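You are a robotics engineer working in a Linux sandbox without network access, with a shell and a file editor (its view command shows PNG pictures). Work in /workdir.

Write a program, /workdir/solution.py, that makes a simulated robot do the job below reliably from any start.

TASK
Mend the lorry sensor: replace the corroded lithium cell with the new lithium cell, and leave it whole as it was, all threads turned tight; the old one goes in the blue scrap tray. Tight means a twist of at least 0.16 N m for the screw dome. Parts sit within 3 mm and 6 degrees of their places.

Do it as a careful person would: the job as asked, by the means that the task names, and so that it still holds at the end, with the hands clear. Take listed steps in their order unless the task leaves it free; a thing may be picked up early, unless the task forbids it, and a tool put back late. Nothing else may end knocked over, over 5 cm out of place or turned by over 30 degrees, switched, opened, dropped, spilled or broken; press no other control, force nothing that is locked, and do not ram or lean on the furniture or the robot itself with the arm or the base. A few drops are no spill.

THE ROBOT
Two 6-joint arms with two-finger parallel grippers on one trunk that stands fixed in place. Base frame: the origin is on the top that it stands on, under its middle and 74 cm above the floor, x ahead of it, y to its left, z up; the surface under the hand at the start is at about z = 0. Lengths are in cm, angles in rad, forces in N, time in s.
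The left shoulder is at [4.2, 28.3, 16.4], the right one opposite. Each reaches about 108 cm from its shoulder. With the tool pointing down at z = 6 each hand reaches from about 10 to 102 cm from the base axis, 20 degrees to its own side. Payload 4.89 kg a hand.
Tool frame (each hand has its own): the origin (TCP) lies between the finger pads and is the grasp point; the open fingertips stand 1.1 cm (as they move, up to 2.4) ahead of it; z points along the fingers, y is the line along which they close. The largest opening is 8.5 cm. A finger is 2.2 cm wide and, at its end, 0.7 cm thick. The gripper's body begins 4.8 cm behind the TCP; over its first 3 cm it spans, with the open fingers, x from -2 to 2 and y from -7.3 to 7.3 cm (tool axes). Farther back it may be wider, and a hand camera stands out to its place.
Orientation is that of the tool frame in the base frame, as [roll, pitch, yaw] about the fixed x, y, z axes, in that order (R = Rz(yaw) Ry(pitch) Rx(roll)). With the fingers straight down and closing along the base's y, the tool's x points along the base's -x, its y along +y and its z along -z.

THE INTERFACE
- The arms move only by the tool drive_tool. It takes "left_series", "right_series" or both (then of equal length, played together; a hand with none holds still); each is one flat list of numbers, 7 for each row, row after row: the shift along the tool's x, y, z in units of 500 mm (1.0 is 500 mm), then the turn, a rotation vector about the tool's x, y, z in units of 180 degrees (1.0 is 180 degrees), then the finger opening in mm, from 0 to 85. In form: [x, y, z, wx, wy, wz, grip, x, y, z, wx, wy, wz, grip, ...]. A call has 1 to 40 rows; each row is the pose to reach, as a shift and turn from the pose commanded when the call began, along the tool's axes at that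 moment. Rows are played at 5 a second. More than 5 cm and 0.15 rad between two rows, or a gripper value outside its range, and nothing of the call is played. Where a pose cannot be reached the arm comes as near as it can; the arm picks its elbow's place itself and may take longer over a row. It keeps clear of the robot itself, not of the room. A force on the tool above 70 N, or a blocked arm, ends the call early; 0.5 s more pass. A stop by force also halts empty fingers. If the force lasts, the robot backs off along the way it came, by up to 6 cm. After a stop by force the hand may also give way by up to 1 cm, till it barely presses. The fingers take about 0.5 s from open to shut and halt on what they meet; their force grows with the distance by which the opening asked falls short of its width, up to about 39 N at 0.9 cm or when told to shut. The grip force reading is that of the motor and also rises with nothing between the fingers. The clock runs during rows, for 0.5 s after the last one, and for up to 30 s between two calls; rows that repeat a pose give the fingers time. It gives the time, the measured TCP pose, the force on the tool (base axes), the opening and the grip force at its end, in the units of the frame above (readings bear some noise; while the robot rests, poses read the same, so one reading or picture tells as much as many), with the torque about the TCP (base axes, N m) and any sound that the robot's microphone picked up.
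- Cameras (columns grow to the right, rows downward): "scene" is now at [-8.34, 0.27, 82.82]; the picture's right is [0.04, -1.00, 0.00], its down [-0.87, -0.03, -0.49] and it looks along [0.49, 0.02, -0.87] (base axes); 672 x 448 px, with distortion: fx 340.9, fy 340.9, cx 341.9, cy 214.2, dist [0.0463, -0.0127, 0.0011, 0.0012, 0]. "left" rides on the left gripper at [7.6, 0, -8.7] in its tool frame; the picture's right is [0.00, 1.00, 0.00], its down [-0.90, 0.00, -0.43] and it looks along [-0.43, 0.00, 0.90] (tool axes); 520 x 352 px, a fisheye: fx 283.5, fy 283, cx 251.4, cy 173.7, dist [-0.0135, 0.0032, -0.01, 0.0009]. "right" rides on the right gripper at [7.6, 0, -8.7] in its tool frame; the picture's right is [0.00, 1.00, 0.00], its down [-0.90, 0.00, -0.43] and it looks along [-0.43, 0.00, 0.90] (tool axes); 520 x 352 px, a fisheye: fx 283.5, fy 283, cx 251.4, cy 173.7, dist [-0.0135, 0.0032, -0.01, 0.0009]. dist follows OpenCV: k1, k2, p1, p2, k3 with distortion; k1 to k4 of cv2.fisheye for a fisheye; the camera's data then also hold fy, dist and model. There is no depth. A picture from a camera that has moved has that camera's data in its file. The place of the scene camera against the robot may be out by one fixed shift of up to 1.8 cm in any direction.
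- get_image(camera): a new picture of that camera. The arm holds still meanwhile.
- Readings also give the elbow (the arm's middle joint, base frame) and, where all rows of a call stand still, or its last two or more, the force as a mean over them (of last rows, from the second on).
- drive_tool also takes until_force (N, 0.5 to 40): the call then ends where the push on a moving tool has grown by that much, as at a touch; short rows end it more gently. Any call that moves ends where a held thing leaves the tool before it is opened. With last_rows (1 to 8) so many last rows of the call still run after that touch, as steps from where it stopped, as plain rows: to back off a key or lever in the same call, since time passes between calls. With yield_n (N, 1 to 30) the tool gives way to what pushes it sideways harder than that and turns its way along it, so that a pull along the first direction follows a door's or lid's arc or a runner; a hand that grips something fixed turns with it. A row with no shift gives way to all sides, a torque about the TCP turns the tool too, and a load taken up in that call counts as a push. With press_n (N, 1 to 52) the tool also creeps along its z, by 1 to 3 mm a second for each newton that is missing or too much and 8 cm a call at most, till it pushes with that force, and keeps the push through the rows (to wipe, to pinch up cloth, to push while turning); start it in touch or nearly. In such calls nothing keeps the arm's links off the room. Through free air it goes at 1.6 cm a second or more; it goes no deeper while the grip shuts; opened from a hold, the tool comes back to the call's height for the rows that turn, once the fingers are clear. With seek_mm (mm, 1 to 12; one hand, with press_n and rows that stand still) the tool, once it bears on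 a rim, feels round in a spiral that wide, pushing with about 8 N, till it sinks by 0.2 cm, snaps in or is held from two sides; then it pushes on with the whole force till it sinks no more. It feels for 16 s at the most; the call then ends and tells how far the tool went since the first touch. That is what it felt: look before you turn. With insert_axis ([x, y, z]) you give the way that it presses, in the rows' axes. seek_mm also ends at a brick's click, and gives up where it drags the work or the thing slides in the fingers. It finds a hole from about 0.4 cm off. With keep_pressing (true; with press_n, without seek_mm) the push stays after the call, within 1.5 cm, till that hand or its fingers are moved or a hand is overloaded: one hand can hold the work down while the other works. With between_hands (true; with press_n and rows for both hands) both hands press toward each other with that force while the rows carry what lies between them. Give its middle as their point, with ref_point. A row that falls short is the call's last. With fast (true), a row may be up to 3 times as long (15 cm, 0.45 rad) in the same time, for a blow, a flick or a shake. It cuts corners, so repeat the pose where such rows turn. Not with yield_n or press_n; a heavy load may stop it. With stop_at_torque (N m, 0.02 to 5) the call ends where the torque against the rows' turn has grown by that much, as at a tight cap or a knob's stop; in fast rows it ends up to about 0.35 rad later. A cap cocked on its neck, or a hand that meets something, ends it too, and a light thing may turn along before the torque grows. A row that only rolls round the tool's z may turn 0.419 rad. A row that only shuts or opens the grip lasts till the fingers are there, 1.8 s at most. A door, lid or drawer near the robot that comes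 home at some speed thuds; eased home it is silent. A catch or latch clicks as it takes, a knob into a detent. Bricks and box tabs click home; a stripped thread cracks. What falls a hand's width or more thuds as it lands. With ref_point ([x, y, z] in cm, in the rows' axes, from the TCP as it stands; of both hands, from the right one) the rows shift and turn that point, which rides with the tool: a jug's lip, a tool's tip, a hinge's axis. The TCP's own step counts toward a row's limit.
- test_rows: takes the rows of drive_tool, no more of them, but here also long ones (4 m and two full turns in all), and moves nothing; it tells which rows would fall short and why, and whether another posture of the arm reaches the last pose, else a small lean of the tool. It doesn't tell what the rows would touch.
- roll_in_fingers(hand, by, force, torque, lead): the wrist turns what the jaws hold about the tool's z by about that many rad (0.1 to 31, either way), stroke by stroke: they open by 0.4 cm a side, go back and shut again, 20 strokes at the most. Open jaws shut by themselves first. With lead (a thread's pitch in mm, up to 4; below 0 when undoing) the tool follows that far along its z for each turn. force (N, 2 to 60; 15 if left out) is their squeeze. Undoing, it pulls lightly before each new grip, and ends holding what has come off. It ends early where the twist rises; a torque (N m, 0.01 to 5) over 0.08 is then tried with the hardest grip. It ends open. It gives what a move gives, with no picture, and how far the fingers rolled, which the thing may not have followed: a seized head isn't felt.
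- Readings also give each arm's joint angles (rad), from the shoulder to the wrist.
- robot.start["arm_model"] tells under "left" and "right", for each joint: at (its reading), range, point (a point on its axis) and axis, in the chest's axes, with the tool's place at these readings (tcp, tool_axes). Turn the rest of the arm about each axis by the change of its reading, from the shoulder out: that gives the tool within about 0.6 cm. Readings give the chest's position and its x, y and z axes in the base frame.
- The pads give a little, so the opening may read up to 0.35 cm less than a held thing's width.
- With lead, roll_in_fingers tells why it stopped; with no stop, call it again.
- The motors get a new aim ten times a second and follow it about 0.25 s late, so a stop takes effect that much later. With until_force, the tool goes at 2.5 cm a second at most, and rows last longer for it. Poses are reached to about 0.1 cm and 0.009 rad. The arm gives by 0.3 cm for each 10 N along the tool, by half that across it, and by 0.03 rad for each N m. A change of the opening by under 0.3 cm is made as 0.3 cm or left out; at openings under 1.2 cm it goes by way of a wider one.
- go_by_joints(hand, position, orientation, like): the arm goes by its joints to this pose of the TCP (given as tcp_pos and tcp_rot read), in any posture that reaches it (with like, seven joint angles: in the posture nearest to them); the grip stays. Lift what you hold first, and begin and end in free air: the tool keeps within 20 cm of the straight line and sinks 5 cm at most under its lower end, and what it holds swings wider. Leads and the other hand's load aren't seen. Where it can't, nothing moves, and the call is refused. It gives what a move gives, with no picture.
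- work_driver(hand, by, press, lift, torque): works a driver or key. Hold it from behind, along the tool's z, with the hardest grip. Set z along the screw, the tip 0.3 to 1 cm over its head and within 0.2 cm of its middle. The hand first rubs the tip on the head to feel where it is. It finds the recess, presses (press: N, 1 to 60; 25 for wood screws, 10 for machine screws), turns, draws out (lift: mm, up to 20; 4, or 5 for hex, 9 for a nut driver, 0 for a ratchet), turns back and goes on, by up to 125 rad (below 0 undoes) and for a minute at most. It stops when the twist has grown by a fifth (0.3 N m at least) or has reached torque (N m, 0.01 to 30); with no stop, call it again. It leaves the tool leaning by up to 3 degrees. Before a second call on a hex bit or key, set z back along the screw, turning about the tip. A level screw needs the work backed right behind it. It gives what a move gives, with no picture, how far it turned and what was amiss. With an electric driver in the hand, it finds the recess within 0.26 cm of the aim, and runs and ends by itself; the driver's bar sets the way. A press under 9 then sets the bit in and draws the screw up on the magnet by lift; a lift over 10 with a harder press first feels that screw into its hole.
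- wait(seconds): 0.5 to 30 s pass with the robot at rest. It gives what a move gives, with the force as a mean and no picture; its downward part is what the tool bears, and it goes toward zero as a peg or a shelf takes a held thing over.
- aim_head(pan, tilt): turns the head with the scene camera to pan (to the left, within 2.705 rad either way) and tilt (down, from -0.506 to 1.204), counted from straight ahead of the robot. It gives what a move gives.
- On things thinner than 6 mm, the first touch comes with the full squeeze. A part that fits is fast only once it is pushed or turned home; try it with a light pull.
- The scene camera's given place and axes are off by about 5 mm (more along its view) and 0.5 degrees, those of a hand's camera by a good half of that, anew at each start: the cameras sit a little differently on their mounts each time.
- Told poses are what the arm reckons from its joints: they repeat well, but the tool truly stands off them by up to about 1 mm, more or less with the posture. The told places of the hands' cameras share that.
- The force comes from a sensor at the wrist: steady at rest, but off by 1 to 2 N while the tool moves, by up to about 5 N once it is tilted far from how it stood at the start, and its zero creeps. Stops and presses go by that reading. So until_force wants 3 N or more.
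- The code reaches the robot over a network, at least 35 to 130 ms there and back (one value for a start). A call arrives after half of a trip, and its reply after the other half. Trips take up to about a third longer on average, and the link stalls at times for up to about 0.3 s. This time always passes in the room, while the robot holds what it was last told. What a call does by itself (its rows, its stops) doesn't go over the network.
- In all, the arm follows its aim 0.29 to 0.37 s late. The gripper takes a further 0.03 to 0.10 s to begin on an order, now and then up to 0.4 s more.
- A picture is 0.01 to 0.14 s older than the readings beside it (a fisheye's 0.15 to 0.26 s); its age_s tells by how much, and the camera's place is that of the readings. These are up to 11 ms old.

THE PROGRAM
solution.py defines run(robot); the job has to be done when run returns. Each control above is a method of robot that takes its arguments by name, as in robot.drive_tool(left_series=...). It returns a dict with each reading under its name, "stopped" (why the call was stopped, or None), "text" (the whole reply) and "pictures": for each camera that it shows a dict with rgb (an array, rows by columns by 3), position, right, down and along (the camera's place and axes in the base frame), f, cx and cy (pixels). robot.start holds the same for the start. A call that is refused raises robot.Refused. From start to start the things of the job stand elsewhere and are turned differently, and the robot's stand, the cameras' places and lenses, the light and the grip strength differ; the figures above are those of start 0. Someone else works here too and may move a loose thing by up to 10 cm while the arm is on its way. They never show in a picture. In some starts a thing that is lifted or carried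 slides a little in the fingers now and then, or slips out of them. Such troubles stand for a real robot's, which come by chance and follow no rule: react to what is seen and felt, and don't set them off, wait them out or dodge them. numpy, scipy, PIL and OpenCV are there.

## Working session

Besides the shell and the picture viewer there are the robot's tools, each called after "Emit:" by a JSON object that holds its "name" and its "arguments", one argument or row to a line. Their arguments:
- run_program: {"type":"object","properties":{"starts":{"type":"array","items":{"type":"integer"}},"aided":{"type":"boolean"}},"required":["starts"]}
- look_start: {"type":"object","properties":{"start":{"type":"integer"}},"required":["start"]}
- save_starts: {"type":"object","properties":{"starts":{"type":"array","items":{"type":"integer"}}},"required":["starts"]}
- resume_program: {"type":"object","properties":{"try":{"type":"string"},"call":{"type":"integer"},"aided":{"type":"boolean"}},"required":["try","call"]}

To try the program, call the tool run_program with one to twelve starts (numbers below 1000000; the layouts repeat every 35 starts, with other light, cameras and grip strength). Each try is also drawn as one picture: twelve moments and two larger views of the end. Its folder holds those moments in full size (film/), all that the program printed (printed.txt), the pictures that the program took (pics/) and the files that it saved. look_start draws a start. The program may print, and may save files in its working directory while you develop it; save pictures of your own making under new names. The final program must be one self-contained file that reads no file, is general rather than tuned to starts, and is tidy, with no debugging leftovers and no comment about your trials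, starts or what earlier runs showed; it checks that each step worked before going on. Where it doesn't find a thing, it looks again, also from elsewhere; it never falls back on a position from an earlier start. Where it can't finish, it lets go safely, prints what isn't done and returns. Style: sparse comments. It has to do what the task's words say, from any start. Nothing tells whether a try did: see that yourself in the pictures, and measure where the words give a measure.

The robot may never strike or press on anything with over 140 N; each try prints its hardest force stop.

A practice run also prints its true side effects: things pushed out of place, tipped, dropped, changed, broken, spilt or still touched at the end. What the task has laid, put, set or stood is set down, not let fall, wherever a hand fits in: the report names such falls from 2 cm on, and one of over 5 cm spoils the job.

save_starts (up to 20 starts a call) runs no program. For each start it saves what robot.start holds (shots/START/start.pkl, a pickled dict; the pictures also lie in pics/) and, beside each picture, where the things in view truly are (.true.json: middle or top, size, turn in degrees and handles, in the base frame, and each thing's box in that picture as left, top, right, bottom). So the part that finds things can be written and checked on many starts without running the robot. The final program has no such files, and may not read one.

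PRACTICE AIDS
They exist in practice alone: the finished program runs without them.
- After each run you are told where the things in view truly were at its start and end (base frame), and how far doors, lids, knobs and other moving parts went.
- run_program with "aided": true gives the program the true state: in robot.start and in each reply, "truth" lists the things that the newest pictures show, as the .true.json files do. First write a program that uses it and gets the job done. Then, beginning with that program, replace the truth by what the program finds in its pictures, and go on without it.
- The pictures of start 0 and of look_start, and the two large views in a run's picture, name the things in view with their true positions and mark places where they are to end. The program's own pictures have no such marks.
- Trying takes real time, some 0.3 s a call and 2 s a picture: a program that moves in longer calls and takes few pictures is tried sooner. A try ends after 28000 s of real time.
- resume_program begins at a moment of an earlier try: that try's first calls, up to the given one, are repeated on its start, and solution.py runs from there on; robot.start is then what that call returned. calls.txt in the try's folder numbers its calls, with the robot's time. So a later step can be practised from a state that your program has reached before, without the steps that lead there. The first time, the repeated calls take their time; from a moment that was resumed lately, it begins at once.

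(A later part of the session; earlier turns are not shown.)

```bash
cd /workdir/dev; cat mk.sh; wc -l p1.py p2.py p3.py; cat p1.py
```

```text
#!/bin/bash
cd /workdir/dev
cat p1.py p2.py p3.py > sol.py
if [ "$1" = final ]; then cp sol.py ../solution.py; else cat sol.py hooks.py > ../solution.py; fi
python3 -m py_compile ../solution.py && echo built $(wc -l < sol.py)
  238 p1.py
  137 p2.py
  558 p3.py
  933 total
"""Mend the lorry sensor: open it, swap its lithium cell, rebuild it and screw the dome tight."""
import cv2
import numpy as np
from scipy.spatial.transform import Rotation

# Lengths are in cm. A pose is [x, y, z, yaw, pitch, roll] of the middle of a thing's underside.
X, Y, Z, YAW, PITCH, ROLL = range(6)
LIGHT, GREEN, WARM = range(3)
MAT, GREY, GOLD, BLUE = range(4)

LEFT_SHOULDER = (4.2, 28.3)
EASY_REACH = (34, -5)
BOARD_HALF = np.array([16.5, 40])
BOARD_TOP = 1.1
PEG_TOP = 1.9
TRAY_FLOOR = 1.5
POST_TOP = 5.3
HOVER = 9.5
THREAD_RISE = 0.38
THREAD_TURN = 10.0
STROKE = 5.6


def frame(pose):
    return Rotation.from_euler('ZYX', pose[3:6]).as_matrix()


def placed(points, pose):
    return np.asarray(points, float) @ frame(pose).T + pose[:3]


def level(xy, z, yaw=0.0):
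    return np.array([xy[0], xy[1], z, yaw, 0, 0], float)


def shifted(pose, delta):
    """The pose moved along its own level axes."""
    c, s = np.cos(pose[YAW]), np.sin(pose[YAW])
    return pose + np.r_[c * delta[X] - s * delta[Y], s * delta[X] + c * delta[Y], delta[2:6]]


def relative(pose, origin):
    """The shift that takes origin to pose."""
    d = pose - origin
    c, s = np.cos(origin[YAW]), np.sin(origin[YAW])
    return np.r_[c * d[X] + s * d[Y], c * d[Y] - s * d[X], d[2:6]]


def apart(a, b):
    return float(np.hypot(a[0] - b[0], a[1] - b[1]))


def wrap(angle, period=2 * np.pi):
    return (angle + period / 2) % period - period / 2


def ramp(value, low, high):
    return np.clip((value - low) / (high - low), 0, 1)


def circle(radius, z, x=0.0):
    a = np.linspace(0, 2 * np.pi, 40, endpoint=False)
    return np.c_[x + radius * np.cos(a), radius * np.sin(a), np.full(len(a), z)]


def oblong(hx, hy, z, corner=0.0):
    a = np.linspace(0, np.pi / 2, 6 if corner else 1)
    return np.vstack([np.c_[sx * (hx - corner) + corner * np.cos(a + k * np.pi / 2),
                            sy * (hy - corner) + corner * np.sin(a + k * np.pi / 2), np.full(len(a), z)]
                      for k, (sx, sy) in enumerate([(1, 1), (-1, 1), (-1, -1), (1, -1)])])


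def box(xs, ys, zs):
    return np.array([[x, y, z] for x in xs for y in ys for z in zs], float)


def along(loop, spacing):
    """Evenly spaced points on a closed polygon, with their tangents."""
    side = np.roll(loop, -1, 0) - loop
    length = np.linalg.norm(side, axis=1) + 1e-9
    ends = np.cumsum(length)
    n = max(10, int(ends[-1] / spacing))
    s = (np.arange(n) + 0.5) * ends[-1] / n
    i = np.searchsorted(ends, s)
    tangent = side[i] / length[i, None]
    return loop[i] + tangent * (s - ends[i] + length[i])[:, None], tangent


def sample(image, uv):
    uv = np.asarray(uv, np.float32)
    flat = uv.reshape(-1, uv.shape[-2], 2)
    out = cv2.remap(image, flat, None, cv2.INTER_LINEAR, borderMode=cv2.BORDER_REPLICATE)
    return out.reshape(uv.shape[:-1] + image.shape[2:])


def tints(rgb):
    """Log brightness, greenness and warmth; the last two hardly change with shade."""
    r, g, b = np.moveaxis(np.log(rgb + 6.0), -1, 0)
    return np.stack([(r + g + b) / 3, g - (r + b) / 2, r - b], -1)


def grid(middle, half, step):
    s = np.arange(-round(half / step), round(half / step) + 1) * step
    u, v = np.meshgrid(s, s)
    return placed(np.dstack([u, v, 0 * u]), middle)


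def clearance(bare, step):
    """For each point of a grid, the distance to the nearest one that is not bare."""
    return step * cv2.distanceTransform(bare.astype(np.uint8), cv2.DIST_L2, 5)


def camera_axes(pic):
    return np.array([pic['right'], pic['down'], pic['along']], float).T


class View:
    """One picture with its camera model, white-balanced on the green board."""

    def __init__(self, pic, place, axes, mount):
        self.pic, self.told = pic, (place, axes)
        self.aim(mount)
        rgb = pic['rgb'].astype(np.float32)
        t = tints(cv2.blur(rgb, (5, 5))[::4, ::4])
        mat = (t[..., GREEN] > 0.17) & (np.abs(t[..., WARM]) < 0.45) & (t[..., LIGHT] > 3.5)
        cast = np.median(t[mat], 0) if mat.sum() > 200 else (4.6, 0.28, 0.0)
        balance = np.array([-cast[WARM] / 2, 0.28 - cast[GREEN], cast[WARM] / 2], np.float32)
        rgb *= np.exp(balance * ramp(rgb.min(2, keepdims=True), 245, 205))
        r, g, b = np.moveaxis(cv2.GaussianBlur(110 * (rgb / 110) ** 2.2, (0, 0), 0.7), -1, 0)
        self.linear = np.dstack([(r + g + b) / 3, g - (r + b) / 2, r - b])
        t = tints(cv2.GaussianBlur(rgb, (0, 0), 1.0))
        gold = ramp(t[..., WARM], 0.38, 0.65)
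        mat = ramp(t[..., GREEN], 0.11, 0.2) * (1 - gold)
        blue = ramp(-t[..., WARM], 0.1, 0.3) * (1 - mat)
        self.kinds = np.dstack([mat, 1 - mat - gold - blue, gold, blue]).astype(np.float32)
        self.hidden = np.ones(rgb.shape[:2], np.uint8)
        self.hidden[3:-3, 3:-3] = 0

    def aim(self, mount):
        """Correct the told place and axes by the camera's shift and turn on its mount."""
        place, axes = self.told
        self.eye = place + axes @ mount[:3]
        self.axes = axes @ Rotation.from_rotvec(mount[3:]).as_matrix()

    def project(self, points):
        q = (np.asarray(points, float) - self.eye) @ self.axes
        k = self.pic['dist']
        if self.pic['model'] == 'fisheye':
            r = np.hypot(q[..., 0], q[..., 1]) + 1e-9
            t = np.arctan2(r, q[..., 2])
            s = np.minimum(t, 1.3) ** 2
            gain = t * (1 + s * (k[0] + s * (k[1] + s * (k[2] + s * k[3])))) / r
            x, y = q[..., 0] * gain, q[..., 1] * gain
        else:
            a, b = np.moveaxis(q[..., :2] / np.maximum(q[..., 2:], 1e-3), -1, 0)
            r = a * a + b * b
            s = np.minimum(r, 2.0)
            gain = 1 + s * (k[0] + s * (k[1] + s * k[4]))
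            x = a * gain + 2 * k[2] * a * b + k[3] * (r + 2 * a * a)
            y = b * gain + 2 * k[3] * a * b + k[2] * (r + 2 * b * b)
        return np.stack([self.pic['cx'] + self.pic['f'] * x, self.pic['cy'] + self.pic['fy'] * y], -1)

    def silhouette(self, solid):
        """Indices of the corners of a convex solid that make its outline."""
        q = (solid - self.eye) @ self.axes
        flat = q[:, :2] / np.maximum(q[:, 2:], 0.5)
        return cv2.convexHull(flat.astype(np.float32) * 1000, returnPoints=False)[:, 0]

    def cover(self, solids, margin=2):
        """The mask of hidden pixels with these convex solids added."""
        mask = self.hidden.copy()
        for solid in solids:
            loop = solid[self.silhouette(solid)]
            uv = self.project(along(loop, 0.1)[0]).clip(-2000, 2000).round().astype(np.int32)
            cv2.fillPoly(mask, [uv], 1)
            cv2.polylines(mask, [uv], True, 1, 2 * margin + 1)
        return mask

    def colours(self, points):
        """The kinds of colour seen at these points (none where hidden), and which points are in sight."""
        uv = self.project(points).clip(-2000, 2000)
        seen = sample(self.hidden, uv.round()) == 0
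        return sample(self.kinds, uv) * seen[..., None], seen


class Line:
    """A contour of a model: where a channel rises (sign 1) or falls (-1) outwards, or has a ridge (0)."""

    def __init__(self, points, channel, sign, spacing=0.1, solid=False, front=False, sharp=False, play=1.0):
        self.points, self.channel, self.sign, self.spacing = points, channel, sign, spacing
        self.solid, self.front, self.sharp, self.play = solid, front, sharp, play

    def match(self, view, pose, reach, hidden):
        """For the points in sight: place in the model, normal in the picture, the edge found, its weight."""
        loop = self.points[view.silhouette(placed(self.points, pose))] if self.solid else self.points
        points, tangent = along(loop, self.spacing)
        uv = view.project(placed(points, pose))
        t = view.project(placed(points + 0.01 * tangent, pose)) - uv
        t /= np.linalg.norm(t, axis=1, keepdims=True) + 1e-12
        normal = np.c_[t[:, 1], -t[:, 0]]
        normal *= np.sign(np.sum(normal * (uv - uv.mean(0))))
        ok = sample(hidden, uv.round()) == 0
        points, uv, t, normal = points[ok], uv[ok], t[ok], normal[ok]
        if not ok.any():
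            return points, normal, uv, np.zeros(0)
        reach = max(reach, 2 * self.play)
        s = np.arange(-2 * reach - 6, 2 * reach + 7) * 0.5
        side = np.array([-1.2, 0, 1.2])[:, None, None]
        profile = sample(view.linear, uv[:, None, None] + normal[:, None, None] * s[:, None] + t[:, None, None] * side).mean(1)
        value, light = profile[..., self.channel], profile[..., LIGHT] + 2
        if self.sign:
            step = profile[:, 7:-3] - profile[:, 3:-7]
            gain = np.linalg.norm(step, axis=2) if self.sharp else self.sign * step[..., self.channel]
            if self.channel != LIGHT:
                tint = value / light
                gain *= ramp(self.sign * (tint[:, 10:] - tint[:, :-10]), 0, 0.2)
        else:
            gain = value[:, 5:-5] - np.maximum(value[:, 10:], value[:, :-10]) / 2 - (value[:, 10:] + value[:, :-10]) / 4
        gain, s = gain / light.mean(1, keepdims=True), s[5:-5]
        i = 1 + np.argmax(gain[:, 1:-1] * (1 - 0.4 * (s[1:-1] / reach) ** 2), 1)
        a, b, c = (gain[np.arange(len(i)), i + k] for k in (-1, 0, 1))
        offset = s[i] + 0.25 * np.clip((a - c) / np.minimum(a - 2 * b + c, -1e-6), -2, 2)
        weight = ramp(b, 0.04, 0.16) * (b >= 0.98 * np.maximum(a, c))
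        return points, normal, uv + normal * offset[:, None], weight


def solve(residual, start, spread, weight, scale):
    """Robust least squares with a prior of that spread round zero."""
    x = np.array(start, float)
    prior = 1 / np.asarray(spread, float) ** 2
    for _ in range(4):
        r = residual(x)
        jac = np.stack([(residual(x + d) - r) / 1e-4 for d in np.eye(len(x)) * 1e-4], 1)
        w = weight / (1 + (r / scale) ** 2) ** 2
        x -= np.linalg.solve(jac.T @ (w[:, None] * jac) + np.diag(prior), jac.T @ (w * r) + prior * x)
    return x
```

```bash
cd /workdir/dev; cat p2.py
```

```text
class Thing:
    """A model: rounded footprint, patches of colour to find it by, contours to measure it by.

    grip is the width between the fingers and the fingertips' height on it; seat is its height in the sensor.
    """

    def __init__(self, name, size, corner, patches, lines, sure, blockers=(), turns=0, grip=(None, None), seat=None):
        self.name, self.corner, self.patches, self.lines, self.sure = name, corner, patches, lines, sure
        self.half, self.height = np.array(size[:2]) / 2, size[2]
        self.blockers, self.turns, self.seat = blockers, turns, seat
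        self.width, self.bite = grip
        self.large = self.half[0] > 2.5
        self.solid = np.vstack([oblong(*self.half, z, corner) for z in (0, self.height)])

    def outside(self, x, y):
        """Signed distance from the footprint, in its own axes."""
        dx, dy = np.abs(x) - self.half[0] + self.corner, np.abs(y) - self.half[1] + self.corner
        return np.hypot(np.maximum(dx, 0), np.maximum(dy, 0)) + np.minimum(np.maximum(dx, dy), 0) - self.corner

    def distance(self, pose, points):
        local = (np.asarray(points)[..., :2] - pose[:2]) @ frame(pose)[:2, :2]
        return self.outside(local[..., X], local[..., Y])

    def candidates(self, view, middle, reach):
        """Poses within reach of middle where the colours suit, best first."""
        step = 0.3 if self.large else 0.15
        size = np.hypot(*self.half) + 1.5
        points = grid(level(middle, middle[Z] + 0.7 * min(self.height, 3)), reach + size, step)
        kinds, seen = view.colours(points)
        kinds = kinds + 0.4 * ~seen[..., None]
        layers = [kinds[..., wanted].sum(-1).astype(np.float32) for wanted, _ in self.patches]
        yaws = np.linspace(0, np.pi, self.turns or 1, endpoint=False)
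        oval = self.half[0] > self.half[1]
        scores = np.ones((len(yaws) if oval else 1,) + seen.shape)
        for score, yaw in zip(scores, yaws):
            x, y, _ = np.moveaxis(grid(level((0, 0), 0, -yaw), size, step), -1, 0)
            for layer, (_, region) in zip(layers, self.patches):
                kernel = region(np.abs(x), self.outside(x, y)).astype(np.float32)
                score *= cv2.filter2D(layer, -1, kernel / kernel.sum())
        best = scores.max(0) * seen * (np.linalg.norm(points[..., :2] - middle[:2], axis=-1) <= reach)
        found = []
        for _ in range(5):
            i, j = np.unravel_index(best.argmax(), best.shape)
            if best[i, j] < 0.25:
                break
            found += [level(points[i, j], middle[Z], yaw) for yaw in (yaws[[scores[:, i, j].argmax()]] if oval else yaws)]
            best *= np.linalg.norm(points - points[i, j], axis=-1) > self.half[0]
        return found

    def fit(self, views, start, spread=(1, 1, 0, 0.3, 0, 0), slack=7, mount=None):
        """Lay the contours on the edges in the views. Returns the pose and the share of them found.

        spread bounds the pose's change along its own axes, slack is in pixels; a given mount is refined in place.
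        """
        spread = np.r_[spread, [0.35] * 3 + [0.008] * 3 if mount is not None else [0] * 6, [0.5] * len(self.lines)]
        spread[YAW] *= self.turns > 0
        free = np.flatnonzero(spread)
        x = np.zeros(len(spread))
        if mount is not None:
            x[6:12] = mount

        def residual(values):
            x[free] = values
            pose = shifted(start, x)
            turn = frame(pose).T
            bloom = 0.8 * np.tanh(x[12:] / 0.8)
            if mount is not None:
                for view in views:
                    view.aim(x[6:12])
            return np.concatenate([np.sum((view.project(points @ turn + pose[:3]) - found) * normal, 1) + bloom[k]
                                   for view, k, points, normal, found, _ in pairs])

        for reach in [r for r in (20, 12, 7, 4, 2, 2) if r <= slack]:
            pose = shifted(start, x)
            pairs = []
            for view in views:
                hidden = view.cover([placed(solid, pose) for solid in self.blockers])
                pairs += [(view, k) + line.match(view, pose, reach, view.hidden if line.front else hidden)
                          for k, line in enumerate(self.lines)]
            weight = np.concatenate([pair[-1] for pair in pairs])
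            if weight.sum() < 5:
                return pose, 0.0
            miss = residual(solve(residual, x[free], spread[free], weight * 0.5, reach / 2.5))
        if mount is not None:
            mount[:] = x[6:12]
        owner = np.concatenate([np.full(len(pair[-1]), pair[1]) for pair in pairs])
        good = (weight > 0.3) & (np.abs(miss) < np.array([line.play for line in self.lines])[owner])
        shares = [good[owner == k].sum() / max(10, np.sum(owner == k)) for k in range(len(self.lines))]
        return shifted(start, x), float(np.mean(shares))


PLATE = Line(np.vstack([oblong(6.13, 2.9, 0, 1.0), oblong(6.2, 2.9, 1.03, 1.0)]), GREEN, 1, 0.2, solid=True)
LUGS = [box((4.4 * s, 5.7 * s), (-1.9, 1.9), (1.0, 1.6)) for s in (-1, 1)]
STACK = np.vstack([circle(2.6, 1.0), circle(2.6, 2.0), circle(2.45, 3.8), circle(1.4, 4.7)])
SHELL = np.vstack([circle(2.9, 0), circle(2.9, 3.8), circle(2.7, 4.0)])

BODY = Thing('sensor body', (12.4, 5.8, 1.4), 1.0,
             [([GREY], lambda x, out: (out < -0.3) & (x > 3.5)),
              ([GREY, GOLD], lambda x, out: out < -0.3),
              ([MAT], lambda x, out: (out > 0.4) & (out < 1.4) & (x > 2.5))],
             [PLATE], 0.55, LUGS + [STACK], turns=18)
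TRAY = Thing('scrap tray', (10, 8, 2.4), 0.6,
             [([BLUE], lambda x, out: out < -0.2),
              ([MAT, GREY, GOLD], lambda x, out: (out > 0.3) & (out < 1.3))],
             [Line(np.vstack([oblong(4.9, 3.9, 2.4, 0.6), oblong(4.7, 3.7, 0, 0.6)]), GREEN, 1, 0.3, solid=True)],
             0.35, turns=18)
DOME = Thing('screw dome', (5.8, 5.8, 4.0), 2.9,
             [([GOLD], lambda x, out: out < -0.2),
              ([MAT, GREY, BLUE], lambda x, out: (out > 0.6) & (out < 1.5))],
             [Line(SHELL, WARM, -1, 0.2, solid=True, play=2)], 0.55, grip=(5.8, 2.0), seat=1.25 + THREAD_RISE)
RADIO = Thing('radio board', (4.8, 4.8, 1.0), 2.4,
              [([GREY], lambda x, out: out < -1.7),
               ([MAT], lambda x, out: (out > -0.9) & (out < -0.4))],
              [Line(circle(2.21, 0.15), WARM, 0, 0.15), Line(oblong(0.88, 0.98, 1.0), GREEN, 1, front=True, sharp=True)],
              0.62, [box((-0.88, 0.88), (-0.99, 0.99), (0.16, 1.0))], turns=6, grip=(2.0, 0.32), seat=3.6)
CLAMP = Thing('cell clamp', (4.52, 1.4, 0.8), 0.0,
              [([GREY], lambda x, out: (out < -0.1) & (x > 1.0)),
               ([GOLD, GREY], lambda x, out: (out < -0.1) & (x < 0.7)),
               ([MAT, BLUE], lambda x, out: (out > 0.4) & (out < 1.0))],
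              [Line(oblong(2.26, 0.69, 0.76), LIGHT, -1, 0.15), Line(oblong(0.8, 0.7, 0.79), WARM, -1),
               Line(circle(0.25, 0.76, 1.77), LIGHT, 1), Line(circle(0.25, 0.76, -1.77), LIGHT, 1)],
              0.53, turns=18, grip=(1.4, 0.15), seat=2.8)
NEW_CELL = Thing('new cell', (2.45, 2.45, 0.77), 1.225,
                 [([GREY], lambda x, out: out < -0.15),
                  ([MAT, BLUE], lambda x, out: (out > 0.3) & (out < 1.0))],
                 [Line(circle(1.2, 0.77), LIGHT, -1, sharp=True)], 0.68, grip=(2.45, 0.35), seat=2.0)
OLD_CELL = Thing('corroded cell', (2.45, 2.45, 0.77), 1.225,
                 [([GOLD], lambda x, out: out < -0.15),
                  ([MAT, BLUE, GREY], lambda x, out: (out > 0.3) & (out < 1.0))],
                 [Line(circle(1.2, 0.77), WARM, -1, sharp=True)], 0.62, grip=(2.45, 0.35), seat=2.0)
COVERED = Thing('covered sensor', (12.4, 5.8, 5.6), 1.0, [], [PLATE], BODY.sure,
                LUGS + [np.vstack([SHELL + [0, 0, 1.25], SHELL + [0, 0, DOME.seat]])], turns=18)
CLOSED = Thing('closed sensor', (12.4, 5.8, 5.25), 1.0, [],
               [PLATE, Line(SHELL + [0, 0, 1.25], WARM, -1, 0.2, solid=True, front=True, play=2)],
               0.68, LUGS + [SHELL + [0, 0, 1.25]], turns=18)
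```

```bash
cd /workdir/dev; cat p3.py
```

```text
class Trouble(Exception):
    """A step went wrong."""


def tip_reach(opening):
    """How far the fingertips stand ahead of the TCP."""
    return float(np.interp(opening, [1.4, 2.4, 3.5, 4.5, 5.8, 7.0, 8.5], [2.39, 2.35, 2.26, 2.11, 1.88, 1.56, 1.05]))


def pointing_down(yaw):
    return Rotation.from_euler('ZY', [yaw, np.pi]).as_matrix()


class Hand:
    """One arm with its fingers straight down: pose is where it is, aim where it was told to be."""

    def __init__(self, robot, side):
        self.robot, self.side = robot, side
        self.read(robot.start)
        self.aim, self.aim_axes = self.pose.copy(), self.axes
        self.asked = min(self.opening, 8.5)

    def read(self, reply):
        place, turn, joints, force, moment, self.opening = (
            reply[f'{self.side}_{key}'] for key in ('tcp_pos', 'tcp_rot', 'joint angles', 'wrist_force', 'moment', 'opening'))
        self.axes = Rotation.from_euler('xyz', turn).as_matrix()
        self.mid_yaw, rough = joints[0], joints[0] - joints[6]
        self.pose = level(place, place[Z], rough + wrap(np.arctan2(-self.axes[0, 1], self.axes[1, 1]) - rough))
        self.push, self.twist = force[Z], moment[Z]

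    def within_range(self, yaw):
        return self.mid_yaw + float(np.clip(wrap(yaw - self.mid_yaw), -2.9, 2.9))

    def move(self, xy=None, z=None, yaw=None, opening=None, step=4.0, hold=1, **feel):
        """Go in a straight line. Returns whether one of the feel options stopped it."""
        goal = level(self.aim if xy is None else xy, self.aim[Z] if z is None else z, self.aim[YAW] if yaw is None else yaw)
        self.asked = self.asked if opening is None else min(opening, 8.5)
        way = goal - self.aim
        n = max(1, int(np.ceil(max(np.linalg.norm(way[:3]) / step, abs(way[YAW]) / 0.13))))
        path = [self.aim + way * min(1, i / n) for i in range(1, n + 1 + hold)]
        for first in range(0, len(path), 23):
            poses, rows = path[first:first + 23], []
            for pose in poses:
                turn = Rotation.from_matrix(self.aim_axes.T @ pointing_down(pose[YAW])).as_rotvec()
                rows += [*(pose - self.aim)[:3] @ self.aim_axes / 50, *turn / np.pi, self.asked * 10]
            reply = self.robot.drive_tool(**{f'{self.side}_series': [float(v) for v in rows]}, **feel)
            self.read(reply)
            stopped = reply['stopped'] or ''
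            self.aim, self.aim_axes = poses[-1].copy(), pointing_down(poses[-1][YAW])
            if "row's line" in stopped:
                self.aim[Z] = self.pose[Z]
            elif stopped or 'press_n' in feel:
                self.aim, self.aim_axes = self.pose.copy(), self.axes
            if stopped:
                if 'asked' in stopped:
                    return True
                raise Trouble(stopped)
        if apart(self.pose, self.aim) > 1.0 or abs(self.pose[Z] - self.aim[Z]) > 2.0:
            self.aim, self.aim_axes = self.pose.copy(), self.axes
            raise Trouble('the arm fell short of its aim')
        if hold and abs(self.pose[Z] - self.aim[Z]) > 0.2 and abs(self.push) < 3:
            self.aim[Z] = self.pose[Z]  # pressing leaves the arm's own aim lower than it was told
        return False

    def correct(self, goal, z, **feel):
        """Go to that height while taking out the miss from the goal's place and yaw."""
        aim = self.aim + 0.8 * (goal - self.pose)
        return self.move(aim, z + 0.5 * (self.aim[Z] - self.pose[Z]), aim[YAW], **feel)

    def weigh(self):
        self.read(self.robot.wait(seconds=0.5))
        return -self.push

    def fingers(self):
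        """Convex solids that cover the fingers."""
        w, tip, solids = self.opening / 2, tip_reach(self.opening), []
        for s in (-1, 1):
            solids += [box((-1.1, 1.1), (s * w, s * (w + 0.75)), (tip - 3.9, tip)),
                       np.vstack([box((-0.8, 0.8), (s * (w + 0.7), s * (w + 1.3)), (tip - 1.2,)),
                                  box((-1.6, 1.6), (s * (w + 0.6), s * (w + 2.4)), (tip - 3.9,))]),
                       box((-2, 2), (s * w, s * 7.3), (tip - 3.7, -5))]
        return [solid @ self.axes.T + self.pose[:3] for solid in solids]


class Job:
    def __init__(self, robot):
        self.robot = robot
        self.hand = hand = Hand(robot, 'right')
        pic = robot.start['pictures']['right']
        self.camera = hand.axes.T @ (pic['position'] - hand.pose[:3]), hand.axes.T @ camera_axes(pic)
        self.mount = np.zeros(6)
        self.board = self.free = None
        self.where, self.ruled_out = {}, []
        self.inside = {DOME, RADIO, CLAMP, OLD_CELL}
        self.held = self.in_hand = self.as_gripped = None
        self.undone = 0.0

    # Seeing

    def look(self, blank_held=True):
        hand = self.hand
        pic = self.robot.get_image(camera='right')['pictures']['right']
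        view = View(pic, hand.pose[:3] + hand.axes @ self.camera[0], hand.axes @ self.camera[1], self.mount)
        solids = hand.fingers()
        if self.held and blank_held:
            solids.append(placed(self.held.solid, shifted(hand.pose, self.in_hand)))
        view.hidden = view.cover(solids, 3)
        return view

    def place_board(self, view):
        """Note where the green board lies, by its far edge, and where it is bare. Returns whether it is in the view."""
        points = grid(level((35, 0), BOARD_TOP), 70, 0.5)
        mat = (view.colours(points)[0][..., MAT] > 0.5) & (np.abs(points[..., X] - 35) < 30)
        room = clearance(mat, 0.5)
        _, labels, stats, _ = cv2.connectedComponentsWithStats((room > 1).astype(np.uint8))
        areas = stats[1:, cv2.CC_STAT_AREA]
        if not len(areas) or areas.max() < 4000:
            return False
        board = labels == 1 + areas.argmax()
        low, high = points[board].min(0), points[board].max(0)
        self.board = np.array([high[X] + 1 - BOARD_HALF[X], (low[Y] + high[Y]) / 2])
        in_reach = np.linalg.norm(points[..., :2] - LEFT_SHOULDER, axis=-1) > 27
        self.free = points[board & in_reach & (room > 5.5)]
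        return True

    def find_board(self):
        pic = self.robot.start['pictures']['scene']
        for pan in (0.0, 0.5, -0.5, None):
            if self.place_board(View(pic, pic['position'], camera_axes(pic), np.zeros(6))):
                return
            if pan is not None:
                self.robot.aim_head(pan=pan, tilt=1.05)
                pic = self.robot.get_image(camera='scene')['pictures']['scene']
        raise Trouble('the green board is not in sight')

    def spot(self, view, thing, middle, reach):
        """Look for a thing in a view. Notes and returns its pose, if it is there."""
        known = self.where.get(thing)
        floor = BOARD_TOP if known is None or thing.seat is None else known[Z]
        starts = thing.candidates(view, level(middle, floor), reach) + ([] if known is None else [known])
        other = {NEW_CELL: OLD_CELL, OLD_CELL: NEW_CELL}.get(thing)
        model = COVERED if thing is BODY and DOME in self.inside else thing
        wrong = self.ruled_out + ([self.where[other]] if other in self.where and other not in self.inside else [])
        best, top = None, -np.inf
        for start in starts:
            pose, share = model.fit([view], start, slack=20 if thing is DOME else 12 if thing.large else 7)
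            on_board = (np.abs(pose[:2] - self.board) < BOARD_HALF + (0, 2)).all()
            merit = share - (0 if known is None else 0.025 * min(apart(pose, known), 10))
            if share > thing.sure and merit > top and on_board and all(apart(pose, place) > 1.5 for place in wrong):
                best, top = pose, merit
        if best is not None:
            was = np.pi / 2 if known is None else known[YAW]
            best[YAW] = was + wrap(best[YAW] - was, np.pi) * (thing.turns > 0)
            self.where[thing] = best
        return best

    def survey(self, wanted):
        """Look down on the board from one high place after another, till the wanted things are found."""
        wanted = set(wanted)
        self.rise()
        for i, (dx, dy, z) in enumerate([(1, 0, 28), (0, -16, 21), (0, 12, 21), (7, -16, 21), (7, 12, 21), (-6, -3, 21)]):
            self.hand.move(self.board + (dx, dy), z, 0.0, 8.5)
            view = self.look()
            if i == 0 and not self.place_board(view):
                raise Trouble('the green board is not under the hand')
            wanted = {thing for thing in wanted if self.spot(view, thing, self.board, 43) is None}
            if not wanted:
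                return
        raise Trouble('not found: ' + ', '.join(thing.name for thing in wanted))

    def grip_yaw(self, thing):
        """The hand's yaw for a thing: in the wrist's range and with room for the fingers."""
        hand, pose, along_body = self.hand, self.where[thing], self.where[BODY][YAW]
        if thing is TRAY:
            return hand.within_range(pose[YAW] + np.pi / 2) if self.held is None else hand.aim[YAW]
        if thing.turns:
            flips = (0, np.pi) if thing is not BODY else (self.in_hand[YAW] if self.held else 0,)
            flip = min(flips, key=lambda f: max(abs(wrap(a - f - hand.mid_yaw)) for a in (pose[YAW], along_body)))
            return hand.within_range(pose[YAW] - flip)

        def room(yaw):
            tips = placed(box((-1, 1), np.array([-1, 1]) * (thing.width / 2 + 1.5), (0,)), level(pose, 0, yaw))
            return min(2.0, *(other.distance(place, tips).min() for other, place in self.where.items()
                              if other is not thing and other not in self.inside))
        return max((np.pi / 2 + turn for turn in (0, -0.5, 0.5, -1.0, 1.0, -1.57)), key=room)

    def find(self, thing):
        """Hover over a thing and measure it from there; search if it has been moved. Returns the view."""
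        self.ruled_out, turn = [], 0
        for _ in range(7):
            guess, yaw = self.where[thing], self.grip_yaw(thing)
            self.travel(guess, self.hand.within_range(yaw + turn))
            view = self.look()
            pose = self.spot(view, thing, guess, 12)
            if pose is None:
                self.ruled_out += [guess] if turn else []
                self.search(thing)
                turn = np.pi if apart(self.where[thing], guess) < 1.5 else 0  # glare depends on the side
            elif apart(pose, guess) < 0.6 and (thing is TRAY or abs(self.grip_yaw(thing) - yaw) < 0.1):
                return view
        raise Trouble(f'the {thing.name} could not be measured')

    def step_aside(self, ways):
        """Shift the hand for another view, by that of the ways (in its own axes) which leads to easier reach."""
        places = [shifted(self.hand.aim, np.r_[way, 0, 0, 0, 0]) for way in ways]
        self.travel(min(places, key=lambda place: apart(place, EASY_REACH)))

    def search(self, thing):
        for ways in ([(0, 6), (0, -6)], [(7, 0), (-7, 0)]):
            self.step_aside(ways)
            if self.spot(self.look(), thing, self.where[thing], 14) is not None:
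                return
        if self.held:
            raise Trouble(f'the {thing.name} is not in sight')
        self.survey([thing])

    def seat(self, part):
        return self.where[BODY] + [0, 0, part.seat, 0, 0, 0]

    def seated(self, part):
        """The part's pose if it is seen on its seat in the sensor, from this side or else from the other."""
        view = self.find(BODY)
        pose, share = part.fit([view], self.seat(part))
        if share < part.sure:
            self.travel(self.where[BODY], self.hand.within_range(self.hand.aim[YAW] - np.pi))
            pose, share = part.fit([self.look()], self.seat(part))
        return pose if share > part.sure else None

    def lying(self, part):
        """The pose of a loose part; two views tell what it lies on."""
        views = [self.find(part)]
        self.step_aside([(6, 0), (0, 6), (0, -6)])
        views.append(self.look())
        pose, share = part.fit(views, self.where[part], (1, 1, 1, 0.3, 0, 0), slack=12)
        if share < 0.9 * part.sure:
            raise Trouble(f'the {part.name} looks different from two places')
        floors = [TRAY_FLOOR] if TRAY.distance(self.where[TRAY], pose) < 0 else [BOARD_TOP, PEG_TOP]
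        floor = min(floors, key=lambda z: abs(z - pose[Z]))
        return part.fit(views, level(pose, floor, pose[YAW]))[0] if abs(floor - pose[Z]) < 0.4 else pose

    def locate(self, part):
        """The pose of a part, in the sensor or loose."""
        pose = self.seated(part) if part in self.inside else None
        if pose is None:
            if part in self.inside:
                self.where[part] = level(self.where[BODY], BOARD_TOP, self.where[BODY][YAW])
            pose = self.lying(part)
            self.inside.discard(part)
        self.where[part] = pose
        return pose

    def calibrate(self):
        """Find how the hand's camera sits on its mount, from views all round the closed sensor."""
        body, views = self.where[BODY], []
        for z, turn in ((16, 0.8), (HOVER, 0.8), (HOVER, 2.4), (16, 2.4), (16, -0.8), (HOVER, -0.8), (HOVER, -2.4)):
            self.hand.move(body, z, self.hand.mid_yaw + turn, 8.5)
            views.append(self.look())
        mount = np.zeros(6)
        pose, share = CLOSED.fit(views, body, (5, 5, 0, 1, 0, 0), 12, mount)
        if share < CLOSED.sure or min(CLOSED.fit([view], pose, slack=2)[1] for view in views) < 0.5:
            raise Trouble('the views of the sensor do not agree')
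        self.mount, self.where[BODY] = mount, pose

    # Moving

    def safe_height(self):
        """The lowest height at which the hand and its load clear everything on the board."""
        if self.held is None:
            return HOVER
        return (BOARD_TOP + RADIO.seat + RADIO.height if self.held is DOME else POST_TOP) + 0.55 - self.in_hand[Z]

    def rise(self):
        for _ in range(2):
            if self.hand.pose[Z] < self.safe_height() - 0.2:
                self.hand.move(z=self.safe_height(), step=1.0 if self.held else 2.0)

    def travel(self, xy, yaw=None):
        self.rise()
        self.hand.move(xy, self.safe_height(), yaw, step=2.0 if self.held else 4.0)
        self.check_grip()

    def check_grip(self):
        if self.held and abs(self.hand.opening - self.held.width) > 0.3:
            raise Trouble(f'the {self.held.name} has left the fingers')

    def grip(self, part, pose, yaw, bite):
        hand = self.hand
        goal = level(pose, pose[Z] + bite + tip_reach(part.width), yaw)
        self.rise()
        hand.move(goal, HOVER, yaw, part.width + 1.4)
        if hand.move(z=goal[Z] + 0.4, step=0.5, until_force=6) or hand.correct(goal, goal[Z], step=0.2, until_force=6):
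            raise Trouble(f'the fingers met something on the way to the {part.name}')
        hand.correct(goal, goal[Z])
        weight = hand.weigh()
        hand.move(opening=0, hold=3)
        if abs(hand.opening - part.width) > 0.15:
            raise Trouble(f'the fingers did not close on the {part.name}')
        return weight

    def pick(self, part, pose):
        hand = self.hand
        yaw = self.grip_yaw(BODY if part in self.inside else part)
        if part.turns:
            yaw += wrap(pose[YAW] - yaw, np.pi)
        weight = self.grip(part, pose, yaw, part.bite)
        in_hand = relative(pose, hand.pose)
        in_hand[Y], in_hand[YAW] = 0, np.pi * abs(round(wrap(in_hand[YAW]) / np.pi)) * (part.turns > 0)
        seen, share = part.fit([self.look()], shifted(hand.pose, in_hand), (1, 0.1, 0, 0.02, 0, 0))
        if share > 0.5 and abs(relative(seen, hand.pose)[X] - in_hand[X]) > 0.2:
            raise Trouble(f'the {part.name} is not where it should be in the fingers')
        self.held, self.in_hand, self.as_gripped = part, in_hand, relative(seen, hand.pose)
        bottom = hand.aim[Z]
        hand.move(z=bottom + 0.7, step=0.2)
        if part in self.inside and hand.weigh() - weight > 2.0:
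            hand.move(z=bottom, step=0.2)
            self.held = None
            raise Trouble(f'the {part.name} is stuck to the sensor')
        self.inside.discard(part)
        self.rise()

    def slid(self, view):
        """How far the held part seems to have moved in the fingers since it was gripped."""
        seen, share = self.held.fit([view], shifted(self.hand.pose, self.as_gripped), (1, 0.1, 0, 0.02, 0, 0))
        return apart(relative(seen, self.hand.pose), self.as_gripped) if share > 0.45 else np.inf

    def release(self):
        part, self.held = self.held, None
        self.where[part] = shifted(self.hand.pose, self.in_hand)
        self.hand.move(opening=part.width + 1.4, hold=2)
        self.rise()

    def set_down(self, xy, floor):
        """Lower the held part till it touches and let go, unless something is in the way."""
        hand, part = self.hand, self.held
        self.travel(xy)
        z = floor - self.in_hand[Z]
        if hand.move(z=z + 0.9, step=0.5, hold=0, until_force=5):
            return False
        hand.move(z=z - 1.2, step=0.12, hold=0, until_force=4)
        self.check_grip()
        self.release()
        self.where[part][Z] = floor
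        return True

    def park(self):
        """Set the held part down on the nearest free place on the board."""
        for attempt in range(6):
            room = np.min([thing.distance(pose, self.free) for thing, pose in self.where.items()
                           if thing is not self.held and thing not in self.inside], 0)
            offset = self.free[:, :2] - self.where[BODY][:2]
            cost = np.hypot(*offset.T) + 0.3 * np.maximum(offset[:, Y], 0) + 20 * np.maximum(6.0 - room, 0)
            place = self.free[cost.argmin()]
            self.travel(place)
            kinds, seen = self.look().colours(grid(level(place, BOARD_TOP), 6, 0.25))
            bare = clearance((kinds[..., MAT] > 0.5) | ~seen, 0.25)[24, 24] > self.held.half[0] + 1
            if (bare or attempt > 2) and self.set_down(place, BOARD_TOP):
                return
            self.free = self.free[np.linalg.norm(self.free - place, axis=1) > 3]
        raise Trouble('there is no free place on the board')

    def recover(self):
        """Get the hand empty and clear."""
        hand, part = self.hand, self.held
        if part:
            hand.move(hold=2)
            if abs(hand.opening - part.width) <= 0.3:
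                return self.park()
            self.held = None
            self.where[part] = level(hand.pose, BOARD_TOP, hand.pose[YAW] + self.in_hand[YAW])
            if BODY.distance(self.where[BODY], hand.pose) < 2:
                self.inside.add(part)
        elif hand.asked == 0:
            hand.move(opening=hand.opening + 1.4, hold=2)
        self.rise()

    def persist(self, step, *args):
        """Repeat a step till it reports its goal as reached."""
        reason, empty = 'too many attempts', True
        for _ in range(10):
            try:
                if not empty:
                    self.recover()
                    empty = True
                if step(*args):
                    return
            except Trouble as trouble:
                reason, empty = str(trouble), False
        raise Trouble(reason)

    # Steps of the job

    def prepare(self):
        self.survey([BODY, TRAY, NEW_CELL])
        self.calibrate()
        return True

    def grip_dome(self, rise, turn):
        body = self.where[BODY]
        self.grip(DOME, body + [0, 0, DOME.seat - THREAD_RISE + rise, 0, 0, 0], self.hand.mid_yaw + turn, 2.0)
        return body

    def unscrew(self):
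        """One stroke of the dome, pressing on it so that the body can't turn along."""
        hand = self.hand
        self.find(BODY)
        body = self.grip_dome(THREAD_RISE * min(1, self.undone / THREAD_TURN), -STROKE / 2)
        start, press = hand.aim[YAW], 10 if self.undone else 16
        hand.move(hold=3, press_n=press)
        hand.move(body, yaw=start + 0.8, hold=0, press_n=press)
        if abs(hand.twist) > 0.4:
            hand.move(body, yaw=start, hold=0, press_n=press)
            raise Trouble('the dome does not come loose')
        for turn in (3.2, STROKE):
            hand.move(body, yaw=start + turn, hold=0, press_n=10)
        hand.move(opening=DOME.width + 1.4, hold=2)
        self.undone += STROKE

    def take_off_dome(self):
        while DOME in self.inside and self.undone < THREAD_TURN:
            self.unscrew()
        self.undone = THREAD_TURN - 1  # if it doesn't lift off, it gets another stroke
        return self.take_out(DOME)

    def take_out(self, part):
        pose = self.locate(part)
        if BODY.distance(self.where[BODY], pose) > part.half[0]:
            return True
        self.pick(part, pose)
        self.park()
        return False

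    def scrap(self):
        pose = self.locate(OLD_CELL)
        if OLD_CELL not in self.inside:
            self.find(TRAY)
            if TRAY.distance(self.where[TRAY], pose) < -1.0:
                return True
            pose = self.locate(OLD_CELL)
        self.pick(OLD_CELL, pose)
        self.find(TRAY)
        if not self.set_down(self.where[TRAY], TRAY_FLOOR):
            raise Trouble('something is in the way in the tray')
        return False

    def insert(self):
        """Lower the held part onto its seat, feeling round for the way in if it lands on something."""
        hand, part = self.hand, self.held
        self.find(BODY)
        if self.slid(self.look(blank_held=False)) > 0.1:
            raise Trouble(f'the {part.name} has slid in the fingers')
        seat = self.seat(part)
        yaw = self.grip_yaw(BODY)
        if abs(yaw - hand.aim[YAW]) > 0.2:
            self.travel(seat, yaw)
        goal = shifted(level(seat, seat[Z], yaw), np.r_[-self.in_hand[:3], 0, 0, 0])
        rim, play, hop = {NEW_CELL: (0.3, 0.1, 0.08), CLAMP: (1.4, 0.5, 0.07), RADIO: (0.6, 0.25, 0.07), DOME: (3.0, 0.5, 0.12)}[part]
        for dx, dy in ((0, 0), (0, 0), (1, 0), (-1, 0), (0, 1), (0, -1), (2, 0), (-2, 0)):
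            aim = shifted(goal, np.r_[dx * hop, dy * hop, 0, 0, 0, 0])
            hand.correct(aim, goal[Z] + rim + 0.5)
            hand.correct(aim, goal[Z] + rim + 0.3)
            hand.correct(aim, goal[Z] + rim + 0.15)
            touched = hand.move(z=goal[Z] - 0.8, step=0.12, hold=0, until_force=5)
            self.check_grip()
            if not touched:
                raise Trouble(f'the {part.name} met no seat')
            if hand.pose[Z] - goal[Z] < play:
                self.release()
                self.inside.add(part)
                return
            hand.move(z=max(hand.pose[Z] + 0.3, goal[Z] + rim + 0.5), step=0.4)
        raise Trouble(f'the {part.name} does not go in')

    def put_in(self, part):
        pose = self.locate(part)
        miss = relative(pose, self.seat(part))
        if part in self.inside and np.hypot(miss[X], miss[Y]) < 0.17 and abs(miss[YAW]) < 0.08:
            return True
        self.pick(part, pose)
        self.insert()
        return False

    def tighten(self):
        """One stroke of the dome; at the thread's end, snug it up in small steps while reading the twist."""
        hand = self.hand
        self.find(BODY)
        body = self.grip_dome(0.2, STROKE / 2)
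        hand.move(hold=3, press_n=14)
        home = False
        for _ in range(2):
            home = home or hand.move(body, yaw=hand.aim[YAW] - STROKE / 2, hold=0, press_n=14, stop_at_torque=0.25)
            home = home or hand.twist > 0.17
        twist = 0.0
        if home:
            hand.move(hold=3, press_n=15)
            hand.move(z=hand.aim[Z] - 0.4)
            for _ in range(18):
                hand.move(yaw=hand.aim[YAW] - 0.02)
                twist = hand.twist
                if twist > 0.42:
                    break
        hand.move(opening=DOME.width + 1.4, hold=2)
        self.rise()
        return twist > 0.3

    def inspect(self):
        """Check from two sides that the dome sits as low as it did."""
        views = [self.find(BODY)]
        self.travel(self.where[BODY], self.hand.within_range(self.hand.aim[YAW] - np.pi))
        views.append(self.look())
        home = self.seat(DOME) - [0, 0, THREAD_RISE, 0, 0, 0]
        pose, share = DOME.fit(views, home, (1, 1, 1, 0, 0, 0))
        if share < DOME.sure or pose[Z] > home[Z] + 0.15:
            raise Trouble('the dome stands proud of its seat')
        return True

    def make_room(self):
        for hand in (Hand(self.robot, 'left'), self.hand):
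            hand.move(z=max(hand.aim[Z], 33), hold=0)
            hand.move((36, max(hand.aim[Y], 46)) if hand.side == 'left' else (36, hand.aim[Y]), hold=0)
        self.find_board()
        return True

    def finish(self):
        self.recover()
        self.hand.move(z=max(self.hand.aim[Z], 24))
        return True


def run(robot):
    job = Job(robot)
    steps = [('make room', job.make_room),
             ('find the sensor, the new cell and the tray', job.prepare),
             ('unscrew the dome and take it off', job.take_off_dome),
             ('take out the radio board', job.take_out, RADIO),
             ('take out the cell clamp', job.take_out, CLAMP),
             ('put the corroded cell in the tray', job.scrap),
             ('put in the new cell', job.put_in, NEW_CELL),
             ('put back the cell clamp', job.put_in, CLAMP),
             ('put back the radio board', job.put_in, RADIO),
             ('put on the dome', job.put_in, DOME),
             ('tighten the dome', job.tighten),
             ('check the dome', job.inspect),
             ('check the tray', job.scrap)]
    done, reason = 0, None
    try:
        for _, *step in steps:
            job.persist(*step)
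            done += 1
    except (Trouble, robot.Refused) as trouble:
        reason = trouble
    try:
        job.persist(job.finish)
    except (Trouble, robot.Refused) as trouble:
        print(f'The hand could not be cleared: {trouble}')
    if reason:
        print(f'Stopped: {reason}. Not done: ' + '; '.join(step[0] for step in steps[done:]) + '.')
    else:
        print('The sensor is mended and the corroded cell is in the tray.')
```

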